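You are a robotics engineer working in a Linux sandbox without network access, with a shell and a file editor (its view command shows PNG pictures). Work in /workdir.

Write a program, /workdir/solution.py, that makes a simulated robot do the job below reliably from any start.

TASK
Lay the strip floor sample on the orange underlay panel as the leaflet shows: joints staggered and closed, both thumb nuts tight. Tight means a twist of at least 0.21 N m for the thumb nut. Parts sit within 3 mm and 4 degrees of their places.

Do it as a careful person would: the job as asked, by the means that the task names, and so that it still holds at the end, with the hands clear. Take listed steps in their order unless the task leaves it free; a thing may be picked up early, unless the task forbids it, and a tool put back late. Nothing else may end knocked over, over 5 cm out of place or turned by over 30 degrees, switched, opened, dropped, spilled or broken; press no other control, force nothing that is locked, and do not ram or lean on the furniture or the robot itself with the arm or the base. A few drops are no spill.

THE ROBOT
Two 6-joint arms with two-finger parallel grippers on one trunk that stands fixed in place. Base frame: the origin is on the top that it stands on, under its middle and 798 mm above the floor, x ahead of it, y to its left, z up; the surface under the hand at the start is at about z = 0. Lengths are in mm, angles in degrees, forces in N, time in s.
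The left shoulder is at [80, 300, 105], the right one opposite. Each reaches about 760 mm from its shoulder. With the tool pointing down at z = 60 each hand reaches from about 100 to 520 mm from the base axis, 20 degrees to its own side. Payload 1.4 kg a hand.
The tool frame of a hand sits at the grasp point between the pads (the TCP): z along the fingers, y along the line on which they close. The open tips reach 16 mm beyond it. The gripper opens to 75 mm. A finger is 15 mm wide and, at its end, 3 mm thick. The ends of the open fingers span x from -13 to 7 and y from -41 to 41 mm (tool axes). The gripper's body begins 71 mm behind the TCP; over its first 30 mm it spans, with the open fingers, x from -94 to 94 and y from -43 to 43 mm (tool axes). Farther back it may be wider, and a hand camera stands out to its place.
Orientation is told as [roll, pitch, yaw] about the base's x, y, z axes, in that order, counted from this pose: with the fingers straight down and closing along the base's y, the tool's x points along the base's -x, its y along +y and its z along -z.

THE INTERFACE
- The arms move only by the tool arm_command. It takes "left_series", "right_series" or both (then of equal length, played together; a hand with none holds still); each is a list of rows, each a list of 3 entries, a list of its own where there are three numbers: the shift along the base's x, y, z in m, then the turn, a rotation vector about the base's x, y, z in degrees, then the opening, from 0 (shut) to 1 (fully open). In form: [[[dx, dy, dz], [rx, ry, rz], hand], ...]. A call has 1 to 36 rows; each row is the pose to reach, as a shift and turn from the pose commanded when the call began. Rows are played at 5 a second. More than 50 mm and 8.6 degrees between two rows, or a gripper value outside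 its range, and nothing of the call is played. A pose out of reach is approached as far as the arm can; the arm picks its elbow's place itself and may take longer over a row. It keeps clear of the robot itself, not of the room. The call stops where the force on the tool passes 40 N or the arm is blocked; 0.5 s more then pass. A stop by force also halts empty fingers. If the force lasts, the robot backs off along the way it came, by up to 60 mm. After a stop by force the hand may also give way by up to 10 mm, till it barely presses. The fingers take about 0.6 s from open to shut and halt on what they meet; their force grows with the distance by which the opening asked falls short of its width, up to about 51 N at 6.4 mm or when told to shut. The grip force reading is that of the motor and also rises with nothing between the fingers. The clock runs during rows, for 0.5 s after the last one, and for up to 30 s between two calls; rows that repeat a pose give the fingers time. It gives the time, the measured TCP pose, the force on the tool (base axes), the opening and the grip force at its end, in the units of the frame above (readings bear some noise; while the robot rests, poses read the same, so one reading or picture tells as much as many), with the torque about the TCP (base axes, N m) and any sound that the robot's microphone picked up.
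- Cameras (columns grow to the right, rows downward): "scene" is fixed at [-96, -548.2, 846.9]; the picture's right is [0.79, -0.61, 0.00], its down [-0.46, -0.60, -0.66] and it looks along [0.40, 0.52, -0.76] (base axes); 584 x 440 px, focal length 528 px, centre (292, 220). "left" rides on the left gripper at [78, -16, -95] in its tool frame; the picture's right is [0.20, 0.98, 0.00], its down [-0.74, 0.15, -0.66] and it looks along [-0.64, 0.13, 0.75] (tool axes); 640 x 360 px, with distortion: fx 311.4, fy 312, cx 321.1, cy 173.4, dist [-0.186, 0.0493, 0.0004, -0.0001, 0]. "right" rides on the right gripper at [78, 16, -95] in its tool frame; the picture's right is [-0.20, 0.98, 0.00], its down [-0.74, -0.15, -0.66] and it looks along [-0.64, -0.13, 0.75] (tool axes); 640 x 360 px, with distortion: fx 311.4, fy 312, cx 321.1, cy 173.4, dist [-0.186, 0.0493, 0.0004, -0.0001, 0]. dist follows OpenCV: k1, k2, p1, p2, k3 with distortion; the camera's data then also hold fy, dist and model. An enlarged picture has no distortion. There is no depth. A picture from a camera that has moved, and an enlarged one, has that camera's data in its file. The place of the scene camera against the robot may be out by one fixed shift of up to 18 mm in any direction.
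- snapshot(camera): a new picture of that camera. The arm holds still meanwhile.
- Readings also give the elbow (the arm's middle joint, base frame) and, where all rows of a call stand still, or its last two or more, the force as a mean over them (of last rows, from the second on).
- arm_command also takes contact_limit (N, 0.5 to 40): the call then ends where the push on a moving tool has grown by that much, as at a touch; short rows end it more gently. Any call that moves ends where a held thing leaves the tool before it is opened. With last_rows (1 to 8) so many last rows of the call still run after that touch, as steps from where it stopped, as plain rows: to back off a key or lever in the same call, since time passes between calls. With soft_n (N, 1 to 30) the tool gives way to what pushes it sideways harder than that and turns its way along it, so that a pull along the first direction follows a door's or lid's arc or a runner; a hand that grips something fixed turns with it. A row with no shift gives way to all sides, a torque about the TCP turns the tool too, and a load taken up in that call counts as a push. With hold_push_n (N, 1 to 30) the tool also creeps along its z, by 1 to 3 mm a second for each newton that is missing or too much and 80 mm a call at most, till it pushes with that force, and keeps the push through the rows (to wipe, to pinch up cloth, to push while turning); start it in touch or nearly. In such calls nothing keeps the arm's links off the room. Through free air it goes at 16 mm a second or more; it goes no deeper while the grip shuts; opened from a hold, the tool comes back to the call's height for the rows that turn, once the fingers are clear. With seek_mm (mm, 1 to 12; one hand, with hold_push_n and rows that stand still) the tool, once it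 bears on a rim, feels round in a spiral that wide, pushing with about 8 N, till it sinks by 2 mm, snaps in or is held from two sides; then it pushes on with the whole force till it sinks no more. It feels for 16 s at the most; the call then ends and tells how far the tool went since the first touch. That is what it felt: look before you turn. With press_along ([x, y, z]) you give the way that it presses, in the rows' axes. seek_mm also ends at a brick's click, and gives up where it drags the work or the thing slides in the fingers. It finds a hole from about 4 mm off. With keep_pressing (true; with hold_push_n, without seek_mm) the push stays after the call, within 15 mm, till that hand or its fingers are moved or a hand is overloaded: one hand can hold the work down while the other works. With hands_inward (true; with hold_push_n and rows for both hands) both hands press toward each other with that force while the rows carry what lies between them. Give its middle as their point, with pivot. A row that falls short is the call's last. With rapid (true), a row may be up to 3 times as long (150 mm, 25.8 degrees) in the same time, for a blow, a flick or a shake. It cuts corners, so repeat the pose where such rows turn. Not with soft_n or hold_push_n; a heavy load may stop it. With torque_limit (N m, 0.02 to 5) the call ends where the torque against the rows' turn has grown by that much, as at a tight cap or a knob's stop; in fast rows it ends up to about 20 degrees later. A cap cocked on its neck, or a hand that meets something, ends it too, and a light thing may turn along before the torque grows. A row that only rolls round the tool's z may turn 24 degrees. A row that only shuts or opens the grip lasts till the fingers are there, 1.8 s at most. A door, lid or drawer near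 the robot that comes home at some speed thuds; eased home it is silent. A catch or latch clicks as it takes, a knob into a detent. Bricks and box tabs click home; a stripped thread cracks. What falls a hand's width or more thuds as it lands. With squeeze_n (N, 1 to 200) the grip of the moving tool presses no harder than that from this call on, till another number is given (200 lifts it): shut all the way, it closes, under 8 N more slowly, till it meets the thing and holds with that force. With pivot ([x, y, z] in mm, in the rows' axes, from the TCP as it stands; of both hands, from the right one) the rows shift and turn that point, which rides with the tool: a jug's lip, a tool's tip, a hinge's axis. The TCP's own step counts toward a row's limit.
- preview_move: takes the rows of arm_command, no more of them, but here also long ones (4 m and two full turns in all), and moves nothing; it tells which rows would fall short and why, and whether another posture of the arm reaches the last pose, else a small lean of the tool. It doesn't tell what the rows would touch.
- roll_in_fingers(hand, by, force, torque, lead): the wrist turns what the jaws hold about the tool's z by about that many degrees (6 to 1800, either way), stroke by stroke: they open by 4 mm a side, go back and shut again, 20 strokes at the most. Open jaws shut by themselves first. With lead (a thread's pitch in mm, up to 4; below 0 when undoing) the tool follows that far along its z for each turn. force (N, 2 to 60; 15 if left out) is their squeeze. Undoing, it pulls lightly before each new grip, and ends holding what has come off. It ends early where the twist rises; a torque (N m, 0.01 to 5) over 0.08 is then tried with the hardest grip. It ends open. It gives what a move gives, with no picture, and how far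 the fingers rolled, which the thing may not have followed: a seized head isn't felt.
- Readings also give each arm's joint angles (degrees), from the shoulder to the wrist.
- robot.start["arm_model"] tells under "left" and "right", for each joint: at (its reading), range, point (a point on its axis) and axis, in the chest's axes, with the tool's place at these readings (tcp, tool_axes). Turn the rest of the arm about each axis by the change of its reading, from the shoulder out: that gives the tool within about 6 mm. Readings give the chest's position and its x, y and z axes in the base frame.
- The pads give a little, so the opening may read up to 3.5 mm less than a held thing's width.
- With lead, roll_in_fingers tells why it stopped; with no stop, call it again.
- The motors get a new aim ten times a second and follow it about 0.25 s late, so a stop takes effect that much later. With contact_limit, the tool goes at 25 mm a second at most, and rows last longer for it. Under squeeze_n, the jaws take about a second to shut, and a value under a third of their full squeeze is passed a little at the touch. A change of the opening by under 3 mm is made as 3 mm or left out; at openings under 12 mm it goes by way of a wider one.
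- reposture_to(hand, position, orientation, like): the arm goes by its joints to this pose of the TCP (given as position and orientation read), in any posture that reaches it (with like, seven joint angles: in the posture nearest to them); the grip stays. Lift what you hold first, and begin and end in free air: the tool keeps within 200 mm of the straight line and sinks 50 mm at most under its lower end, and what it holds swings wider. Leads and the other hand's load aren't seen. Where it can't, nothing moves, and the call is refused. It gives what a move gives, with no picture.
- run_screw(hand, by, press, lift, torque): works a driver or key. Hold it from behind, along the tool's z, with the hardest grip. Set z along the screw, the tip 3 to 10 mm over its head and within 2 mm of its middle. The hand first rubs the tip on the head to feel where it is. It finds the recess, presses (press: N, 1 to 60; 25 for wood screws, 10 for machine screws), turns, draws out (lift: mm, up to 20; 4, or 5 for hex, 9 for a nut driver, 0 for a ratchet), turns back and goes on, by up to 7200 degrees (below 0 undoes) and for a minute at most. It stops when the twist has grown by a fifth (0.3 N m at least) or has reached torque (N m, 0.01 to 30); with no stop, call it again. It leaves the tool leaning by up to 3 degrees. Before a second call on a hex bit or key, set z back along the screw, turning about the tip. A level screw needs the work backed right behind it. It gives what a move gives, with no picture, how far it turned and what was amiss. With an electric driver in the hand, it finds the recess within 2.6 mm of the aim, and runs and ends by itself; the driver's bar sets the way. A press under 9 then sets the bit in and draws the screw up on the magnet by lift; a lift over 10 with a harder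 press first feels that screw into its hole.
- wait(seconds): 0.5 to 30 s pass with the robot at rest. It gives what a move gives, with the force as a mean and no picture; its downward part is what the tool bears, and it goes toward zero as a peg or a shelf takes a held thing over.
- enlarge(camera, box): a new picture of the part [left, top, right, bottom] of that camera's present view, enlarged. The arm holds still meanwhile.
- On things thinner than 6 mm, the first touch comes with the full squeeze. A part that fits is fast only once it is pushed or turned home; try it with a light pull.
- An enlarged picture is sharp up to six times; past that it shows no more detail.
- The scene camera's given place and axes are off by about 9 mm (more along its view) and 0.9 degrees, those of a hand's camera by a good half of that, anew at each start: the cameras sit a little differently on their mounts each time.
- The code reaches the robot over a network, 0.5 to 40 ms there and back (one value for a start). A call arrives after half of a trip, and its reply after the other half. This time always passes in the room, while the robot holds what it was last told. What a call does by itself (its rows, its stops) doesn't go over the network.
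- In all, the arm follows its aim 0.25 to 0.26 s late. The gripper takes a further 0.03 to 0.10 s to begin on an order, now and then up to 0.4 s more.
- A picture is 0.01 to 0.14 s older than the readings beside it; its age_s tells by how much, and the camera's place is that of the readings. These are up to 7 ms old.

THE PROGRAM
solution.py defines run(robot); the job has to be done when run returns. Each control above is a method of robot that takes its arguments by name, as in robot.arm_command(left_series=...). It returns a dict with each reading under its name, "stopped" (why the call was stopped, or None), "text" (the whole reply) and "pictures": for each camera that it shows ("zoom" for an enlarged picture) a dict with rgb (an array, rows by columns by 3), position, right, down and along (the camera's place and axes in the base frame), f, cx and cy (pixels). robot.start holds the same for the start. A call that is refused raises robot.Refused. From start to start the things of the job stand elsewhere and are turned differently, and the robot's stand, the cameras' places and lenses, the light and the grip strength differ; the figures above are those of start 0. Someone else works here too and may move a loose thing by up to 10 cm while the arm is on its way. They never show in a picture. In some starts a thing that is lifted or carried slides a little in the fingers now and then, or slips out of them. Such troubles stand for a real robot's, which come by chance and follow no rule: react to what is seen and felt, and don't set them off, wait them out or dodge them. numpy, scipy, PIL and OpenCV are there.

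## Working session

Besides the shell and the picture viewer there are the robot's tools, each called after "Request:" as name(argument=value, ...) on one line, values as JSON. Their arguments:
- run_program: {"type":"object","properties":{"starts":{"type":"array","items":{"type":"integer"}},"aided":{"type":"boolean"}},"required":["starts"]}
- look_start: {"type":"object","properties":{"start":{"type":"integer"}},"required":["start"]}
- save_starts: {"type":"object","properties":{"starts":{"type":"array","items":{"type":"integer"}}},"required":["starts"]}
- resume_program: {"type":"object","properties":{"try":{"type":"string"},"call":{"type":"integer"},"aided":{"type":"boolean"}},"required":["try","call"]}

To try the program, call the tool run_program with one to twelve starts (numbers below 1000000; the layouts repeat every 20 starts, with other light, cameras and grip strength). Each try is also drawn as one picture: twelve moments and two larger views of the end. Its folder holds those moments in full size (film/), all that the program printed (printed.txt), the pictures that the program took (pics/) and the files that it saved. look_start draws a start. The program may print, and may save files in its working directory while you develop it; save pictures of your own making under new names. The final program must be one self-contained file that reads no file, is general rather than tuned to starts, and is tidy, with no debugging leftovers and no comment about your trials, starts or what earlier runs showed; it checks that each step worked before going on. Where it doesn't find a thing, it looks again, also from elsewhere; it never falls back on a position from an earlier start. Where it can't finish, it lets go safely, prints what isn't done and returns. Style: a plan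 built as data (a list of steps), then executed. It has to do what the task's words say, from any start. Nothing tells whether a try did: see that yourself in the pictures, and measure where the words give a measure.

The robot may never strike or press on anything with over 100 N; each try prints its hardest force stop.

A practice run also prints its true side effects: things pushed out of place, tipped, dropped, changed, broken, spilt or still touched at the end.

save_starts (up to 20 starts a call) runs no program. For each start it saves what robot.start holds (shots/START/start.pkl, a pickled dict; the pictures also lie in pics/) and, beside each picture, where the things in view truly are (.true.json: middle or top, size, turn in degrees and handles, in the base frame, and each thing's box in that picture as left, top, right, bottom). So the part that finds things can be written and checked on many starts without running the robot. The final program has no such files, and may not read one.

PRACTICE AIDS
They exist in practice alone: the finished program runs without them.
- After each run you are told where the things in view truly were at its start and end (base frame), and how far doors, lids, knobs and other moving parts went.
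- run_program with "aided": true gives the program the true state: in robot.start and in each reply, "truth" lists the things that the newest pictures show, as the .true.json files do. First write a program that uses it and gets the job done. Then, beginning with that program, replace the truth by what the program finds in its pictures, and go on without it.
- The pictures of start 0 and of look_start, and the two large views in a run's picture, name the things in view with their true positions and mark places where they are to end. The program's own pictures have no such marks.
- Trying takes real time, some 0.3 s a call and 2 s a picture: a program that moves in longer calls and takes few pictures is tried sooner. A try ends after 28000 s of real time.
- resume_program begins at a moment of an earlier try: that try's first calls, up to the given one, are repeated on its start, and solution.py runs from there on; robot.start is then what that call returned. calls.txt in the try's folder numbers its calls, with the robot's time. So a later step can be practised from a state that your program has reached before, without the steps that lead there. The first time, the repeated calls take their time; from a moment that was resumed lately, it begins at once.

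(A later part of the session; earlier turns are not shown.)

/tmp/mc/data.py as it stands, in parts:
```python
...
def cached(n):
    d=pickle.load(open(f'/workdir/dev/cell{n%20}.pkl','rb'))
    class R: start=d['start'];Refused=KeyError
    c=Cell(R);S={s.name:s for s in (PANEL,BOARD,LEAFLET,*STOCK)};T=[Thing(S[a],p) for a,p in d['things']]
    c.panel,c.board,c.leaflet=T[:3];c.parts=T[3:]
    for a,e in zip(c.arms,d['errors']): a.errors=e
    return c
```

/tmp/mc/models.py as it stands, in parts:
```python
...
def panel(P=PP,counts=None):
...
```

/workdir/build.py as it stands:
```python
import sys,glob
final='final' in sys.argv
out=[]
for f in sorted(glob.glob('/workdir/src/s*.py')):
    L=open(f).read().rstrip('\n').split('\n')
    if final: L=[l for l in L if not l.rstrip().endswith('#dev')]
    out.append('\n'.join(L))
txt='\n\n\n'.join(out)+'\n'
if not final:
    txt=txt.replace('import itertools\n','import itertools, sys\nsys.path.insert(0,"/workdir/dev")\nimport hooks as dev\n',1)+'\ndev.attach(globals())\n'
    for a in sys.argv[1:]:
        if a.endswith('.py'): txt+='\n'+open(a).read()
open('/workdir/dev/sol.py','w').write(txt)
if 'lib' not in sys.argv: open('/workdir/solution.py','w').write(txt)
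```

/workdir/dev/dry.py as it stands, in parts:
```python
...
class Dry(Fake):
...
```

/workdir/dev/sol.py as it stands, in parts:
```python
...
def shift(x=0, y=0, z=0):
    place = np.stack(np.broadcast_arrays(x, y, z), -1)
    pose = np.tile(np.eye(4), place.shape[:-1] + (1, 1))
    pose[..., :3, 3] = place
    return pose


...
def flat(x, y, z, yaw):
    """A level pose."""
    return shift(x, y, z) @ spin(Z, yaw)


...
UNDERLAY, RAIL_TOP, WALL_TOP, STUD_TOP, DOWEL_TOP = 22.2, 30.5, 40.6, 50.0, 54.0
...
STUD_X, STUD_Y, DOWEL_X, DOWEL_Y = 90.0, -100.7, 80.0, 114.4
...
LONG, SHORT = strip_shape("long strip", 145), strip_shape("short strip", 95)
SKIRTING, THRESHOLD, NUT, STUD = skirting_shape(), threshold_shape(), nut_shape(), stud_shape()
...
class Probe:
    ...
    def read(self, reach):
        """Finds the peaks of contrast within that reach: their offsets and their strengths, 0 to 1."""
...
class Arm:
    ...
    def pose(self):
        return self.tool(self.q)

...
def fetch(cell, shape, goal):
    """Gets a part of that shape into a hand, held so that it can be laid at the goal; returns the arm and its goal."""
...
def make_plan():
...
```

```bash
cd /workdir; cat src/s9_job.py
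```

```text
# ---------------------------------------------------------------- the steps of the job

SHORT_OF_HOME = 14.0


def highest_end(offset, half_length):
    """How high the higher end of a part is over its place."""
    return offset[Z] + abs(offset[4]) * RAD * half_length


def set_strip_down(cell, shape, place):
    """Sets a strip down a little short of its place, and returns it."""
    level, inward = shift(y=-SHORT_OF_HOME) @ place, -np.sign(place[X, 3])
    arm, start = carry(cell, shape, level)
    dev.say('lean', untwist(inv(level) @ start)[3].round())  #dev
    for extra in (0, 1.5, 3, 4.5):
        if len(cell.laid) % 2:
            # Between the heights of the rail and of the row's first strip, it moves that one up to its rail.
            first = cell.laid[-1]
            end = (inv(cell.panel.pose) @ first.pose)[X, 3] - inward * (first.shape.high[X] + shape.high[X])
            outside, inside = min(inward * (end - place[X, 3]), 1) - 4 - extra, 2 + extra
        else:
            outside = inside = 2.5 + extra
        cell.travel(arm, arm.joints(holding_at(cell, arm, shift(inward * outside, 0, STRAIGHT_RISE + 2) @ start)))
        arm.settle(holding_at(cell, arm, shift(inward * outside, 0, 13) @ start), 0.8)
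        if inside != outside:
            arm.glide(holding_at(cell, arm, shift(inward * inside, 0, 13) @ start), 20, 0.8)
        arm.glide(holding_at(cell, arm, shift(inward * inside, 0, -1) @ start), 30, 0.8)
        miss = held_off(cell, arm, start)
        dev.say('down at', miss)  #dev
        if highest_end(miss, shape.high[X]) < 4:
            strip = let_go(cell, arm)
            strip.pose = cell.panel.pose @ level @ flat(miss[X], miss[Y], 0, miss[5])
            return strip
        arm.glide(shift(z=STRAIGHT_RISE - miss[Z]) @ arm.pose)
        sight_load(cell, arm, cell.panel.pose @ start)
    raise Trouble("the %s doesn't go down between its neighbours" % shape.name)


def lying_near(cell, shape, place, bounds):
    """A loose part of that shape that lies at the place within bounds on its six freedoms, or None."""
    for part in cell.parts:
        if part.shape is shape and (np.abs(untwist(inv(cell.panel.pose @ place) @ part.pose)) < bounds).all():
            return part
    return None


def lay_strip(cell, shape, place):
    strip = lying_near(cell, shape, place, (6, 35, 2.5, 3, 3, 10)) or set_strip_down(cell, shape, place)
    for beyond, allowed, looks in ((3, 0.9, 1), (4, 1.1, 2), (5, 1.5, 2), (6, 2, 3)):
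        offset = untwist(inv(cell.panel.pose @ place) @ strip.pose)
        frame = cell.panel.pose @ place @ shift(offset[X], offset[Y])
        plan = plan_push(cell, strip, frame, -1, beyond - offset[Y], 6, 6 + 0.7 * abs(offset[5]))
        push(cell, plan)
        strip.pose = cell.panel.pose @ place @ shift(offset[X])
        miss = untwist(inv(place) @ sight_laid(cell, plan.arm, strip, (1.5, 3, 0.15, 0.1, 0.1, 1), looks))
        strip.pose = cell.panel.pose @ place @ twist(miss)
        dev.say('laid at', miss)  #dev
        if abs(miss[Y] + 0.7) + abs(miss[5]) * RAD * shape.high[X] < allowed:
            strip.pose = cell.panel.pose @ place @ shift(miss[X])
            return accept(cell, strip)
    raise Trouble("the joint of the %s doesn't close" % shape.name)


def thread_on_pins(cell, shape, place, pins, release):
    """Lowers a part over two pins of that height, lets go at the release height and returns it and the arm."""
    height = max(release, pins - 9)
    arm, reached = carry(cell, shape, shift(z=height) @ place)
    home, place = place, shift(z=place[Z, 3] - reached[Z, 3]) @ reached
    dev.say('lean', untwist(inv(home) @ place)[3].round())  #dev
    for along, across in ((0, 0), (0, 0), (2, 0), (-2, 0), (0, -2), (0, 2), (4, 0), (-4, 0)):
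        cell.travel(arm, arm.joints(holding_at(cell, arm, shift(along, across, pins + 10) @ place)))
        arm.settle(holding_at(cell, arm, shift(along, across, pins + 3.5) @ place), 0.6)
        dev.truth(cell, shape)  #dev
        arm.glide(holding_at(cell, arm, shift(along, across, pins - 10) @ place), 12, 1)
        offset = held_off(cell, arm, place)
        dev.say('on pins at', offset)  #dev
        dev.truth(cell, shape)  #dev
        if highest_end(offset, 85) < pins - 4.5:
            arm.glide(holding_at(cell, arm, shift(offset[X], offset[Y], release) @ place), 20, 1)
            dev.truth(cell, shape)  #dev
            part = let_go(cell, arm, 7)
            part.pose = cell.panel.pose @ home
            return part, arm
        arm.glide(shift(z=14) @ arm.pose)
        sight_load(cell, arm, cell.panel.pose @ shift(z=pins - 9) @ place)
    raise Trouble("the %s doesn't go onto its pins" % shape.name)


def lay_on_pins(cell, shape, place):
    pins, release = {SKIRTING: (DOWEL_TOP - WALL_TOP, -1), THRESHOLD: (STUD_TOP - UNDERLAY, 14)}[shape]
    part = lying_near(cell, shape, shift(z=pins / 2 - 4) @ place, (3, 3, pins / 2, 8, 8, 2))
    arm = cell.nearest_arm(cell.panel)
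    if part is None:
        part, arm = thread_on_pins(cell, shape, place, pins, release)
    for allowed in (2.6, 3, 3.5, 4):
        part.pose = cell.panel.pose @ place
        offset = untwist(inv(place) @ sight_laid(cell, arm, part, (0.7, 0.7, 3.5, 1, 2, 0.3), 2))
        dev.say('laid at', offset)  #dev
        dev.truth(cell, shape)  #dev
        if highest_end(offset, 85) < allowed:
            return accept(cell, part)
        part.pose = cell.panel.pose @ place @ shift(z=offset[Z]) @ spin(Y, offset[4])
        spot = apply(part.pose, (-np.sign(offset[4]) * 55, 7, shape.high[Z]))
        arm = press(cell, part, spot, highest_end(offset, 55) + 4)
        part.pose = cell.panel.pose @ place
    raise Trouble("the %s doesn't go right down" % shape.name)


THREAD_PITCH, FLAT_TO_FLAT = 1.25, 45
SEATING_TORQUE, TIGHTENING_TORQUE = 0.25, 0.45


def turning(arm, axis, grip, first, last, pitch=0.0):
    """Rows that turn a grip clockwise about the z axis of a pose, from one angle to another, along a thread."""
    angles = -spaced(first, last, 8.2)
    return arm.joints(axis @ flat(0, 0, pitch * angles / 360, angles) @ grip)


def start_nut(cell, place):
    """Sets a nut on its stud and turns it, till a light pull shows that the thread has caught."""
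    for along, across in ((0, 0), (0, 0), (3, 0), (-3, 0), (0, 3), (0, -3)):
        arm, top = carry(cell, NUT, shift(*place[:2, 3], STUD_TOP))
        top, grip = cell.panel.pose @ top, inv(arm.load.pose)
        stroke = Planner(cell, NUT, top).strokes(arm, held_grip(arm))[1][0, 0]
        grip = shift(*apply(spin(Z, yaw_of(grip)), (along, across, 0))) @ grip
        cell.travel(arm, arm.joints(top @ shift(z=11) @ grip))
        arm.settle(top @ shift(z=3) @ grip, 1)
        lag = max(arm.glide(top @ shift(z=10) @ grip, 20, 0.7)[Z], 0)
        arm.settle(top @ shift(z=2.5) @ grip, 0.6)
        dev.truth(cell, NUT)  #dev
        arm.glide(top @ shift(z=-3.5) @ grip, 10, 0.7)
        dev.truth(cell, NUT)  #dev
        arm.play(turning(arm, top, shift(z=-3.5) @ grip, 0, stroke, THREAD_PITCH))
        dev.say('first turn', stroke, arm.q.round(), arm.reply[arm.name + '_wrist_force'], untwist(inv(top) @ arm.pose @ arm.load.pose))  #dev
        dev.truth(cell, NUT)  #dev
        # While the nut may hang on the thread it doesn't count as carried, so that a mishap lets it go.
        here, load, arm.load = arm.pose, arm.load, None
        caught = arm.glide(shift(z=lag + 6) @ here, 20, 0.7)[Z] > lag + 3.2
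        if caught:
            arm.glide(here, 20, 0.7)
        arm.load = load
        if caught:
            nut = let_go(cell, arm, 9)
            nut.pose = top @ shift(z=-2)
            return nut
        arm.lift(10)
    raise Trouble("the thumb nut doesn't catch on its stud")


def sight_nut(cell, arm, nut):
    """Finds the nut on its stud from close by; the arm's aim is corrected so that it is where it belongs."""
    view = cell.look(arm)
    seen = fit(Thing(NUT, nut.pose), [view], (1.2, 1.2, 1.5, 0.3, 0.3, 0.1), cell.laid)
    dev.note('nut', cell, seen, [view], untwist(inv(nut.pose) @ seen.pose), (inv(cell.panel.pose) @ seen.pose)[2, 3].round(1))  #dev
    if seen.score < 0.5:
        raise Trouble("the thumb nut isn't on its stud")
    nut.pose = shift(z=(seen.pose - nut.pose)[Z, 3]) @ nut.pose
    arm.drift = shift(*(nut.pose - seen.pose)[:3, 3]) @ arm.drift


def plan_strokes(cell, nut):
    """The arm, the grip in the nut's frame and the angle with which to screw a nut down."""
    seat = levelled(nut.pose, BOARD_TOP + UNDERLAY + STRIP_HEIGHT + 2)
    planner, grips = Planner(cell, NUT, seat, cell.ground_without(nut)), GRIPS[NUT]
    totals = {arm: planner.laying[arm] + 2 * grips.cost + cell.parked(arm) for arm in cell.arms}
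    arm = min(totals, key=lambda arm: totals[arm].min())
    if not np.isfinite(totals[arm].min()):
        raise Trouble("no hand can turn the thumb nut")
    grip = grips.poses[totals[arm].argmin()]
    costs, angles = planner.strokes(arm, grip[None])
    stroke = int(angles[costs.argmin(), 0]) // FLAT_TO_FLAT * FLAT_TO_FLAT
    return arm, inv(seat) @ planner.goals[costs.argmin()] @ shift(z=1.5) @ grip, stroke


def tighten(arm, nut, grip, turned, last):
    """Turns a seated nut on in small steps; tells whether the twist has become firm, and the angle reached."""
    firm = 0
    while firm < 2 and turned < last:
        turned += 1 if firm else 3
        arm.play(np.tile(turning(arm, nut.pose, grip, turned, turned), (3, 1)))
        dev.say('tighten', round(turned, 1), arm.reply[arm.name + '_torque'], arm.width)  #dev
        if arm.width < 20:
            raise Trouble("the fingers slipped off the thumb nut")
        firm = (firm + 1) * (arm.reply[arm.name + "_torque"][Z] > TIGHTENING_TORQUE)
    return firm == 2, turned


def screw_down(cell, nut):
    """Turns the nut stroke by stroke, with the fingers on the same flats, till it is tight."""
    arm, grip, stroke = plan_strokes(cell, nut)
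    dev.say('strokes', arm.name, stroke, untwist(grip @ inv(FINGERS_DOWN)))  #dev
    arm.opening = GRIPS[NUT].width + 10
    cell.travel(arm, arm.joints(shift(z=10) @ nut.pose @ grip))
    for number in range(3 + 3600 // stroke):
        if number % 2 == 0:
            sight_nut(cell, arm, nut)
        if number == 0:
            arm.settle(shift(z=10) @ nut.pose @ grip, 1.5)
        if held_up(arm.glide(nut.pose @ grip, 50, 0.7) * 0.75):
            raise Trouble("the fingers don't get down round the thumb nut")
        arm.jaws(0)
        seated = arm.play(turning(arm, nut.pose, grip, 0, stroke, THREAD_PITCH), torque_limit=SEATING_TORQUE)
        if arm.width < 20:
            raise Trouble("the fingers slipped off the thumb nut")
        tight, turned = False, (60 - yaw_of(inv(nut.pose) @ arm.pose @ inv(grip))) % 360 - 60
        dev.say('stroke', number, round(turned, 1), arm.reply[arm.name + '_torque'], arm.width, seated)  #dev
        nut.pose = shift(z=-THREAD_PITCH * turned / 360) @ nut.pose
        if seated:
            tight, turned = tighten(arm, nut, grip, turned, min(turned + 50, stroke))
            arm.play(turning(arm, nut.pose, grip, turned, turned - 3))
        arm.jaws(GRIPS[NUT].width + 10)
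        if tight:
            sight_nut(cell, arm, nut)
            dev.truth(cell, NUT)  #dev
            return arm.lift(25)
        arm.play(turning(arm, nut.pose, grip, turned, 0))
    raise Trouble("the thumb nut doesn't get tight")


def fit_nut(cell, shape, place):
    nut = lying_near(cell, shape, place, (4, 4, 11, 12, 12, 181)) or start_nut(cell, place)
    nut.pose = levelled(cell.panel.pose @ place, nut.pose[Z, 3])
    screw_down(cell, nut)
    if (nut.pose - cell.panel.pose @ place)[Z, 3] > 5.5:
        raise Trouble("the thumb nut is tight, but not down on the bar")
    accept(cell, nut)


def lift_clear(cell, arm):
    """Lifts a hand a little; fingers that may be round a part which they don't carry are opened first."""
    if not cell.parked(arm):
        if not arm.load and 8 < arm.width < FULL_OPENING - 4:
            arm.jaws(arm.width + OPEN_TO_LEAVE + 3)
        arm.lift(25)


def recover(cell):
    """After a mishap, lifts the hands clear, puts down what they hold and looks at everything anew."""
    for arm in cell.arms:
        lift_clear(cell, arm)
    for arm in (arm for arm in cell.arms if arm.load):
        with contextlib.suppress(*cell.mishaps):
            put_down(cell, arm, Planner(cell, arm.load.shape))
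        lift_clear(cell, arm)
    cell.sure = False
    for arm in sorted(cell.arms, key=lambda arm: -arm.pose[Z, 3]):
        cell.park(arm)
    for arm in cell.arms:
        arm.anchor(arm.aim)
    take_stock(cell)


Step = collections.namedtuple("Step", "name action shape place")


def make_plan():
    plan = []
    for row, (left, right) in enumerate([(LONG, SHORT), (SHORT, LONG)] * 2):
        y = WALL_Y - 25 - ROW_PITCH * row
        plan += [Step("row %d, left strip" % (row + 1), lay_strip, left, shift(left.high[X] - 120, y, UNDERLAY)),
                 Step("row %d, right strip" % (row + 1), lay_strip, right, shift(120 - right.high[X], y, UNDERLAY))]
    return plan + [
        Step("skirting", lay_on_pins, SKIRTING, shift(0, DOWEL_Y - 3, WALL_TOP)),
        Step("threshold bar", lay_on_pins, THRESHOLD, shift(0, STUD_Y, UNDERLAY)),
        Step("left thumb nut", fit_nut, NUT, shift(-STUD_X, STUD_Y, UNDERLAY + STRIP_HEIGHT)),
        Step("right thumb nut", fit_nut, NUT, shift(STUD_X, STUD_Y, UNDERLAY + STRIP_HEIGHT))]


def carry_out(cell, step):
    """Does a step; after a mishap it looks at everything anew and tries again."""
    for cell.setbacks in range(8):
        try:
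            if cell.setbacks:
                recover(cell)
            make_room(cell, step.shape, step.place)
            return step.action(cell, step.shape, step.place)
        except cell.mishaps as trouble:
            print("%s: %s" % (step.name, trouble))
            dev.say('TROUBLE', step.name, trouble)  #dev
            if dev.late(): break  #dev
    raise Trouble("too many setbacks")


def withdraw(cell, arm):
    """Puts down what the hand still holds, if need be right below it, and takes the hand away."""
    try:
        if arm.load:
            put_down(cell, arm, Planner(cell, arm.load.shape))
    except cell.mishaps:
        if arm.load:
            corners = apply(arm.pose, arm.load.corners)
            arm.glide(shift(z=-Ground(cell.things(), bare=True).room(corners, 0)) @ arm.pose, 40)
            let_go(cell, arm)
    lift_clear(cell, arm)
    cell.park(arm)


def run(robot):
    robot = dev.Proxy(robot)  #dev
    cell, plan = Cell(robot), make_plan()
    try:
        survey(cell)
        dev.trim(plan)  #dev
        while plan:
            dev.checkpoint(cell, plan[0].name, left=len(plan))  #dev
            dev.say('STEP', plan[0].name)  #dev
            carry_out(cell, plan[0])
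            del plan[0]
        print("The floor sample is laid, and both thumb nuts are tight.")
    except cell.mishaps as trouble:
        print("Stopped: %s. Not done: %s." % (trouble, "; ".join(step.name for step in plan)))
    for arm in sorted(cell.arms, key=cell.parked):
        try:
            withdraw(cell, arm)
        except cell.mishaps as trouble:
            print("The %s hand is not clear: %s." % (arm.name, trouble))
    dev.finish(cell)  #dev
```

```bash
cd /workdir; cat src/s7_grips.py
```

```text
# ---------------------------------------------------------------- choosing grips

# A move takes a part with the tool at a pose in the part's frame, to its goal or to a new grip.
Move = collections.namedtuple("Move", "cost part arm grip width staged")


class Grips:
    """The ways to take a shape from above as it lies in a frame: tool poses in its own frame, with their costs.

    A rough grip meets the faces at a slant, and only serves to bring a part nearer. A grip costs
    more if the hand's camera sees no end or hole of the part from close by.
    """

    def __init__(self, shape, width, offsets, depths, slant, pitches=range(-36, 37, 6), lying=np.eye(4)):
        turns, leans = [0] if shape is NUT else (0, 180), np.unique(np.linspace(-slant, slant, 5))
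        turn, offset, depth, pitch, lean = grid(turns, offsets, depths, pitches, leans).T
        poses = spin(X, lean) @ spin(Z, turn) @ spin(Y, pitch) @ FINGERS_DOWN @ shift(-1, 0, -10)
        lowest = apply(poses, both_fingers(FINGER_ENDS, width + 10))[..., Z].min(-1)
        poses = inv(lying) @ shift(offset, apply(lying, shape.centre)[Y], depth - lowest) @ poses
        cost = (2 * offset / shape.high[X]) ** 2 + (pitch / 25) ** 2 + np.abs(depth - depths[0]) / 5 + np.abs(lean) / 3
        if shape is not NUT:
            mark = STUD_X + 4 if shape is THRESHOLD else shape.high[X]
            marks = apply(inv(poses), grid((-mark, mark), [0], [min(shape.high[Z], 25)])) - (78, 0, -95)
            bearings = np.arctan2(-marks[..., X], marks[..., Z]) / RAD
            cost += (2 + shape.high[X] / 100) * ~((bearings > 16) & (bearings < 52)).any(-1)
        body = apply(poses, GRIPPER_BODY)
        clear = ~((body > shape.low - 6) & (body < shape.high + 6)).all(-1).any(-1)
        self.width, self.poses, self.cost, self.rough = width, poses[clear], cost[clear], lean[clear] != 0


def righting_grips(lying, depths):
    """Grips near an end of a skirting on its back or face, to stand it up with that end jutting over an edge."""
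    grips = Grips(SKIRTING, 50, (-90, -75, 75, 90), depths, 0, lying=lying)
    inward = -np.sign(grips.poses[:, X, 3])
    grips.cost += 5 * (grips.poses[:, X, X] * inward < 0) + 15 * np.maximum(0.4 - grips.poses[:, X, Z] * inward, 0)
    return grips


RIGHTING_GRIPS = {-1: righting_grips(WAYS[SKIRTING][1][1], [2.2]), 1: righting_grips(WAYS[SKIRTING][2][1], (4, 11.5))}
GRIPS = {LONG: Grips(LONG, 50, range(-50, 51, 10), (2.5, 5.5), 10),
         SHORT: Grips(SHORT, 50, range(-30, 31, 10), (2.5, 5.5), 10),
         THRESHOLD: Grips(THRESHOLD, 49, (-65, -50, -25, 0, 25, 50, 65), (5, 7.5), 6),
         SKIRTING: Grips(SKIRTING, 22, range(-75, 76, 25), (14, 7, 24), 14),
         NUT: Grips(NUT, 29.5, [0], (3.5, 6), 14, range(-66, 67, 6))}
OPEN_TO_TAKE, OPEN_TO_LEAVE, STRAIGHT_RISE, HELD_SLACK, DRAW_BACK = 13.0, 4.0, 20.0, 3.0, 42.0


def outline_points(thing):
    low, high = thing.shape.low, thing.shape.high
    return apply(thing.pose, grid(spaced(low[X], high[X], 25), (low[Y], high[Y]), [high[Z]]))


def grips_for(part):
    rising = part.pose[Z, Y]
    return RIGHTING_GRIPS[np.sign(rising)] if part.shape is SKIRTING and abs(rising) > 0.7 else GRIPS[part.shape]


def held_grip(arm):
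    """The grip that the arm has on its load, as a list of one; raised a little, since fingers may graze the floor."""
    return shift(z=HELD_SLACK) @ inv(arm.load.pose)[None]


def reach_cost(arm, tools, rise=STRAIGHT_RISE):
    """What it costs to be at each tool pose and a little above it: near a limit or a foot, or stretched out."""
    q = arm.joints(tools)
    leeway = np.minimum(arm.leeway(q), arm.leeway(arm.joints(shift(z=rise) @ tools)))
    stretch = np.maximum(60 - q[..., 2], 0) / 10
    body = apply(tools, grid((-94, -30, 30, 94), (-43, 43), [-85]))
    own, other = (np.hypot(body[..., X] - 60, body[..., Y] - y * arm.side).min(-1) for y in (300, -300))
    cost = 10 / np.maximum(leeway, 1) + stretch ** 2 + np.maximum(100 - other, 0) / 4
    return np.where((leeway > 1) & (own > 68) & (other > 76), cost, np.inf)


def room_cost(arm, ground, tools, openings):
    """What it costs in clearance to have the hand at each tool pose, with each of the openings."""
    ends = apply(tools, np.concatenate([both_fingers(FINGER_ENDS, opening) for opening in openings]))
    roots, body = apply(tools, both_fingers(FINGER_ROOTS, max(openings))), apply(tools, GRIPPER_BODY)
    bulk = np.minimum(ground.room(roots, 5) + 3, ground.room(body, 10))
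    cost = 0.8 * (ground.room(ends, 3) < 1) + 0.5 * (ground.room(ends, 5) < 1) + 12 / np.maximum(bulk, 1)
    free = (ground.room(ends, 1) > 1.2) & (bulk > 6)
    free[free] = ground.room(arm.limbs(arm.joints(tools[free])), 18) > 6
    return np.where(free, cost, np.inf)


def turned_copies(shape, pose):
    """The poses that are all the same for the part."""
    return pose @ spin(Z, np.arange(0, 360, 15.0)) if shape is NUT else pose[None]


def hold_costs(arm, ground, tools, openings, rise=STRAIGHT_RISE):
    cost = reach_cost(arm, tools, rise)
    near = np.isfinite(cost)
    if near.any():
        cost[near] += room_cost(arm, ground, tools[near], openings)
    return cost


def leaning_copies(shape, pose):
    """A level pose and others, rolled a little about the part's length, that spare a hand some reach; with costs."""
    steps = np.array([0, -1, 1, -2, 2] if shape in (LONG, SHORT) else [0, -1, 1])
    rolled = spin(X, steps * (6 if shape in (LONG, SHORT) else 3))
    return pose @ shift(z=-apply(rolled, shape.corners)[..., Z].min(-1)) @ rolled, 3.5 * np.abs(steps)


def best_strokes(costs):
    """From the costs of the turned copies of grips on a nut: the cost and the angle of a clockwise stroke from each."""
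    worst = np.maximum.accumulate([np.roll(costs, step, 0) for step in range(16)])[4:]
    angles = 15.0 * np.arange(4, 16)
    totals = worst + 600 / angles[:, None, None]
    return totals.min(0), angles[totals.argmin(0)]


def staging_poses(ground, shape, jutting):
    """Level places where a part can be put down for a new grip; if it may jut out, only its middle is borne."""
    gap, turn = (15, 10) if jutting else (30, 30 if shape is NUT else 20)
    levels = np.array([0, BOARD_TOP, BOARD_TOP + UNDERLAY, BOARD_TOP + UNDERLAY + STRIP_HEIGHT])
    x, y, yaw = grid(spaced(170, 500, gap), spaced(-480, 480, gap), range(0, 360, turn)).T
    floor = ground.heights(np.c_[x, y])
    poses = flat(x, y, floor, yaw)[np.abs(floor[:, None] - levels[3 * jutting:]).min(-1) < 1.5]
    reach = shape.high + (4, 4, 0)
    spots = grid(spaced(-reach[X], reach[X], 15), spaced(-reach[Y], reach[Y], 15), [0])
    bearing = np.abs(spots[:, X]) < (20 if jutting else np.inf)
    spots, floor = apply(poses, spots), poses[:, Z, 3]
    free = ground.heights(spots, 10).max(-1) < floor + 1.5
    return poses[free & (ground.heights(spots[:, bearing]).min(-1) > floor - 1.5)]


class Planner:
    """Finds the cheapest way to bring a part to a goal: in one move, or by way of a new grip.

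    With no goal the part is to be put beside the panel. After a setback some chance is mixed into
    the costs, so that the same way isn't chosen again.
    """

    def __init__(self, cell, shape, goal=None, ground=None):
        self.cell, self.shape, self.grips, self.ground = cell, shape, GRIPS[shape], ground or cell.ground()
        self.goals, self.laying = None, {arm: np.full(len(self.grips.cost), np.inf) for arm in cell.arms}
        if goal is None:
            return
        if shape is NUT:
            self.goals = turned_copies(shape, goal)
        else:
            self.goals, self.lean_costs = leaning_copies(shape, goal)
        for arm, costs in self.laying.items():
            costs[~self.grips.rough] = self.laying_costs(arm, self.grips.poses[~self.grips.rough]).min(0)
            costs += self.chance() + self.chance(len(costs))

    def chance(self, count=None):
        return self.cell.random.uniform(0, min(self.cell.setbacks, 4), count)

    def strokes(self, arm, grips):
        """The cost and the angle of a stroke with each grip on a nut, from each goal."""
        openings = self.grips.width + np.array([0, OPEN_TO_TAKE])
        return best_strokes(hold_costs(arm, self.ground, self.goals[:, None] @ grips, openings, 13))

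    def laying_costs(self, arm, grips):
        """The cost of each grip at each goal."""
        if self.shape is NUT:
            return self.strokes(arm, grips)[0]
        costs = np.full((len(self.goals), len(grips)), np.inf)
        openings = self.grips.width + np.array([0, OPEN_TO_LEAVE])
        for row, goal, extra in zip(costs, self.goals, self.lean_costs):
            open_ = costs.min(0) > extra + 1
            if open_.any():
                row[open_] = extra + hold_costs(arm, self.ground, goal @ grips[open_], openings)
        return costs

    def held_goal(self, arm):
        """The best goal for the part that the arm holds, or None."""
        costs = self.laying_costs(arm, held_grip(arm))[:, 0]
        return self.goals[costs.argmin()] if arm.grip_width == self.grips.width and np.isfinite(costs.min()) else None

    def taking(self, arm, part, ground):
        """The cost of each grip on the part where it lies, and each grip in the frame of its pose."""
        grips = grips_for(part)
        poses = turned_copies(self.shape, np.eye(4))[:, None] @ grips.poses
        sunk = np.clip(-ground.room(part.corners, 0), 0, 2)
        costs = hold_costs(arm, ground, shift(z=sunk) @ part.pose @ poses, grips.width + np.array([0, OPEN_TO_TAKE]))
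        return costs.min(0) + grips.cost, poses[costs.argmin(0), np.arange(costs.shape[1])]

    @staticmethod
    def shortlist(grips, costs):
        """The numbers of the cheapest grip and of a few others that differ from it."""
        costs, chosen = costs.copy(), []
        while len(chosen) < 5 and np.isfinite(costs).any():
            chosen.append(int(costs.argmin()))
            steps = between(grips.poses[chosen[-1]], grips.poses)
            costs[(norm(steps[:, 3:]) < 14) & (norm(steps[:, :3]) < 100)] = np.inf
        return chosen

    def stages(self, ground, width):
        """The places for a new grip on a part that is held across that width, and what it costs to go on from each."""
        stages = staging_poses(ground, self.shape, width != self.grips.width)
        onward = np.full(len(stages), 5.0 if self.shape is NUT else 60.0)
        for arm, laying in self.laying.items() if self.shape is not NUT else ():
            for number in self.shortlist(self.grips, laying + self.grips.cost):
                tools = stages @ self.grips.poses[number]
                costs = reach_cost(arm, tools, 35) + laying[number] + self.grips.cost[number]
                better = np.flatnonzero(costs < onward)
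                costs = costs[better] + room_cost(arm, ground, tools[better], [self.grips.width + OPEN_TO_TAKE + 4])
                onward[better] = np.minimum(onward[better], costs)
        if self.goals is None and width == self.grips.width:
            beside = norm(stages[:, :2, 3] - self.cell.panel.centre[:2]) > 200 + self.shape.radius
            onward = np.where(beside, 3.0, np.inf)
        off_middle = norm(stages[:, :2, 3] - self.cell.panel.centre[:2] * 0.85)
        return stages, onward + stages[:, Z, 3] / 30 + off_middle / 250 + self.chance(len(stages))

    def best_stage(self, arm, grip, width, ground, stages, onward, slack=HELD_SLACK):
        """The cost of the best place to leave a part that is held so, and the tool's pose there."""
        if self.shape is NUT:
            grip = spin(Z, -np.arctan2(-grip[X, Y], grip[Y, Y]) / RAD) @ grip
            pitch = np.arctan2(-grip[X, Z], -grip[Z, Z]) / RAD
            relief = np.clip(pitch, -30, 30) - pitch
            stages = stages @ shift(z=9 * abs(np.sin(relief * RAD))) @ spin(Y, relief)
            onward = onward + abs(relief) / 8
        tools = stages @ grip
        costs = reach_cost(arm, tools, 35) + onward
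        costs[ground.room(apply(tools, both_fingers(FINGER_ENDS[::9], width)), 2) < -slack] = np.inf
        near = np.argsort(costs)[:150]
        if not len(near):
            return np.inf, None
        costs = costs[near] + room_cost(arm, ground, shift(z=slack) @ tools[near], width + np.array([0, OPEN_TO_TAKE]))
        if width != self.grips.width:
            drawn_back = shift(z=slack) @ tools[near] @ shift(z=-DRAW_BACK)
            costs[np.isinf(hold_costs(arm, ground, drawn_back, [width + OPEN_TO_TAKE]))] = np.inf
            costs[self.cell.gap(arm, arm.joints(drawn_back), self.cell.parking(self.cell.other(arm))) < 10] = np.inf
        return costs.min(), tools[near[costs.argmin()]]

    def best_move(self, parts):
        moves, options = [Move(np.inf, parts[0], None, None, 0, True)], []
        for part in parts:
            ground, grips = self.cell.ground_without(part), grips_for(part)
            for arm in self.cell.arms:
                costs, poses = self.taking(arm, part, ground)
                costs += self.chance()
                if grips is self.grips:
                    best = np.argmin(costs + self.laying[arm])
                    moves.append(Move(costs[best] + self.laying[arm][best], part, arm, poses[best], grips.width, False))
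                options += [Move(costs[number], part, arm, poses[number], grips.width, True)
                            for number in self.shortlist(grips, costs)]
        if min(move.cost for move in moves) > 12 and options:
            options.sort(key=lambda option: option.cost)
            stages = self.stages(self.cell.ground_without(options[0].part), options[0].width)
            for option in options[:10]:
                ground = self.cell.ground_without(option.part)
                onward = self.best_stage(option.arm, option.grip, option.width, ground, *stages)[0]
                moves.append(option._replace(cost=7 + option.cost + onward))
        return min(moves, key=lambda move: move.cost)


def pushing_poses(shape, side, opening, along, depth):
    """Poses of the hand, in the part's frame, in which the fingers just touch that side (-1 or 1) of it."""
    pitches, turns = ([0], (90, 270)) if opening else (range(-30, 31, 10), range(0, 360, 15))
    lean, pitch, turn = grid(range(-40, 41, 10), pitches, turns).T
    poses = spin(X, lean) @ spin(Y, pitch) @ spin(Z, turn) @ FINGERS_DOWN
    points = apply(poses, both_fingers(finger_points(-8, 16, 1.5), opening))
    rise = depth - points[..., Z].min(-1)
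    heights = points[..., Z] + rise[:, None]
    gaps = np.min([np.where((heights > box[:, Z].min()) & (heights < box[:, Z].max()),
                            side * points[..., Y] - (side * box[:, Y]).max(), np.inf) for box in shape.boxes], 0)
    touching = np.exp(gaps.min(-1, keepdims=True) - gaps)
    middle = (points[..., X] * touching).sum(-1) / touching.sum(-1)
    return shift(along - middle, -side * gaps.min(-1), rise) @ poses


Push = collections.namedtuple("Push", "part arm opening start end")
# Openings, and places along a part, with which to push it: two fingers far apart push it straightest.
STRAIGHT_PUSHES = [(60, 0), (60, -10), (60, 10), (72, 0), (40, 0), (40, -10), (40, 10), (24, -7), (24, 7),
                   (0, 0), (0, -12), (0, 12)]


def plan_push(cell, part, frame, side, stroke, depth, back_off, contacts=STRAIGHT_PUSHES):
    """The best way to push a part by a stroke, on that side (-1 or 1) of the y axis of a frame."""
    ground, best = cell.ground_without(part), (np.inf, None)
    for opening, along in contacts:
        touches = pushing_poses(part.shape, side, opening, along, depth)
        starts, ends = (frame @ shift(y=side * y) @ touches for y in (back_off, -stroke))
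        for arm in cell.arms:
            cost = (reach_cost(arm, starts) + reach_cost(arm, ends) + np.abs(arm.joints(starts) - arm.q).max(1) / 90
                    + (1 + touches[:, Z, Z]) * 8 + cell.parked(arm) + abs(along) / 12 + 8 * (1 - opening / 72) ** 3)
            near = np.argsort(cost)[:60]
            cost = (cost[near] + 2 * room_cost(arm, ground, starts[near], [opening])
                    + room_cost(arm, ground, ends[near], [opening]))
            if cost.min() < best[0]:
                best = cost.min(), Push(part, arm, opening, starts[near[cost.argmin()]], ends[near[cost.argmin()]])
    if best[1] is None:
        raise Trouble("no way to push the %s" % part.shape.name)
    return best[1]


def slides(ground, part, pose):
    """Whether nothing stands in the part's way to that pose."""
    way = stepped(part.pose, np.linspace(0, 1, 7)[:, None] * between(part.pose, pose))
    room = ground.room(inner_points(Thing(part.shape, way)), 0)
    return room.min() > min(room[0], 2) - 1


def plan_drag(cell, part):
    """The shift along the table after which a flat part can best be taken, or None."""
    if np.ptp(part.corners[:, Z]) > 48:
        return None
    planner, ground, best = Planner(cell, part.shape), cell.ground_without(part), (np.inf, None)
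    for heading, length in grid(range(0, 360, 45), (12, 18, 26, 40, 60)):
        way = apply(spin(Z, yaw_of(part.pose) + heading), (length, 0, 0))
        after = Thing(part.shape, shift(*way) @ part.pose)
        if slides(ground, part, after.pose):
            cost = min(planner.taking(arm, after, ground)[0].min() for arm in cell.arms) + abs(length - 30) / 6
            best = min(best, (cost, way), key=lambda option: option[0])
    dev.say('drag', best)  #dev
    return best[1]


def plan_shove(cell, part):
    """The push that leaves a flat part easiest to take: in its middle to shift it, or near an end to turn it."""
    if part.shape is NUT or tilt_of(part.pose) > 45:
        return None
    frame, half = levelled(part.pose, max(BOARD_TOP, part.corners[:, Z].min())), part.shape.high[X]
    planner, ground, options = Planner(cell, part.shape), cell.ground_without(part), []
    for side, end in itertools.product((-1, 1), (0, -1, 1)):
        pivot = shift(-0.45 * end * half)
        change = pivot @ spin(Z, -32 * side * end) @ inv(pivot) if end else shift(y=-45 * side)
        after = Thing(part.shape, frame @ change @ inv(frame) @ part.pose)
        if slides(ground, part, after.pose):
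            feet = [apply(inv(after.pose), arm.foot[:3, 3]) for arm in cell.arms]
            cost = min(min(planner.taking(arm, after, ground)[0].min(), 60) + (norm(foot) + abs(foot[Y])) / 20
                       for arm, foot in zip(cell.arms, feet))
            stroke, contacts = (0.72 * half, [(0, 0.75 * end * half)]) if end else (45, STRAIGHT_PUSHES)
            options.append((cost, side, stroke, contacts))
            dev.G.setdefault('after', {})[side, contacts[0]] = after  #dev
    for _, side, stroke, contacts in sorted(options):
        with contextlib.suppress(Trouble):
            dev.G['chosen'] = dev.G['after'][side, contacts[0]]  #dev
            dev.say('shove', side, stroke, contacts[0], part.centre, yaw_of(part.pose))  #dev
            return plan_push(cell, part, frame, side, stroke, 2.5, 12, contacts)
    return None
```

```bash
cd /workdir; export OMP_NUM_THREADS=1 OPENBLAS_NUM_THREADS=1; python3 build.py lib; cat > /tmp/dd.py <<'E'
import sys;sys.argv=['x','-q'];sys.path.insert(0,'/workdir/dev')
exec(open('/workdir/dev/dry.py').read())
for n in (6,0,13):
    for sh,P in ((LONG,flat(0,76,UNDERLAY,180)),(NUT,flat(104,89,UNDERLAY,0))):
        c=cached(n);c.sure=True;rb=Dry(c)
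        p=[p for p in c.parts if p.shape is sh][0];p.pose=c.panel.pose@P
        dev.say=lambda *a: a[0] in('drag','dragged','shove','move') and print('  ',*a[:5])
        goal=c.panel.pose@(shift(y=-14)@make_plan()[0].place if sh is LONG else shift(90,STUD_Y,STUD_TOP))
        try: fetch(c,sh,goal);print('taken')
        except Trouble as e: print(n,e)
        for a in c.arms: a.load=None
E
cd dev; time python3 /tmp/dd.py 2>&1 | tail -40
```

```text
   move long strip None inf True
   move long strip None inf True
   drag (np.float64(1.8804233546548037), array([-26.  ,  -0.07,   0.  ]))
   shove -1 45 (60, 0) [ 466.04 -101.21   40.2 ]
   dragged [ 0.    0.   11.01  0.   -0.    0.  ] [0.3, 0.8, -0.9]
   dragged [-0.    0.   11.01  0.   -0.    0.  ] [0.3, 0.8, -0.9]
6 the long strip had to be moved within reach
   move thumb nut right 17.8 True
   move thumb nut right 17.8 True
   move thumb nut right 4.2 False
   move thumb nut right 4.2 False
taken
   move long strip None inf True
   move long strip None inf True
   drag (np.float64(1.8146539485273472), array([-26.  ,   0.22,   0.  ]))
   shove -1 45 (60, 0) [410.77  44.75  40.2 ]
   dragged [ 0.   -0.   11.01 -0.   -0.   -0.  ] [0.2, -0.2, -0.1]
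   dragged [-0.   -0.   11.01 -0.   -0.   -0.  ] [0.2, -0.2, -0.1]
0 the long strip had to be moved within reach
   move thumb nut right 18.5 True
   move thumb nut right 18.5 True
   move thumb nut right 4.9 False
   move thumb nut right 4.9 False
taken
   move long strip None inf True
   move long strip None inf True
   drag (np.float64(1.7049150998585647), array([-26.  ,  -0.28,   0.  ]))
   shove -1 45 (60, 0) [460.03 203.51  40.2 ]
   dragged [-0.   -0.   11.01 -0.   -0.01 -0.  ] [0.0, -1.0, 0.7]
   dragged [-0.   -0.   11.01 -0.   -0.01 -0.  ] [0.0, -1.0, 0.7]
13 the long strip had to be moved within reach
   move thumb nut left 17.8 True
   move thumb nut left 17.8 True
   move thumb nut left 4.3 False
   move thumb nut left 4.3 False
taken
real	0m31.979s
user	0m29.840s
sys	0m1.625s
```

```bash
cd /workdir; cp -r src src_bak7; python3 build.py final; wc -l solution.py; grep -n "dev\.\|hooks\|open(" solution.py | head; python3 -c "import ast;ast.parse(open('solution.py').read())"; cp solution.py /tmp/solution_C.py
```

```text
2583 solution.py
```

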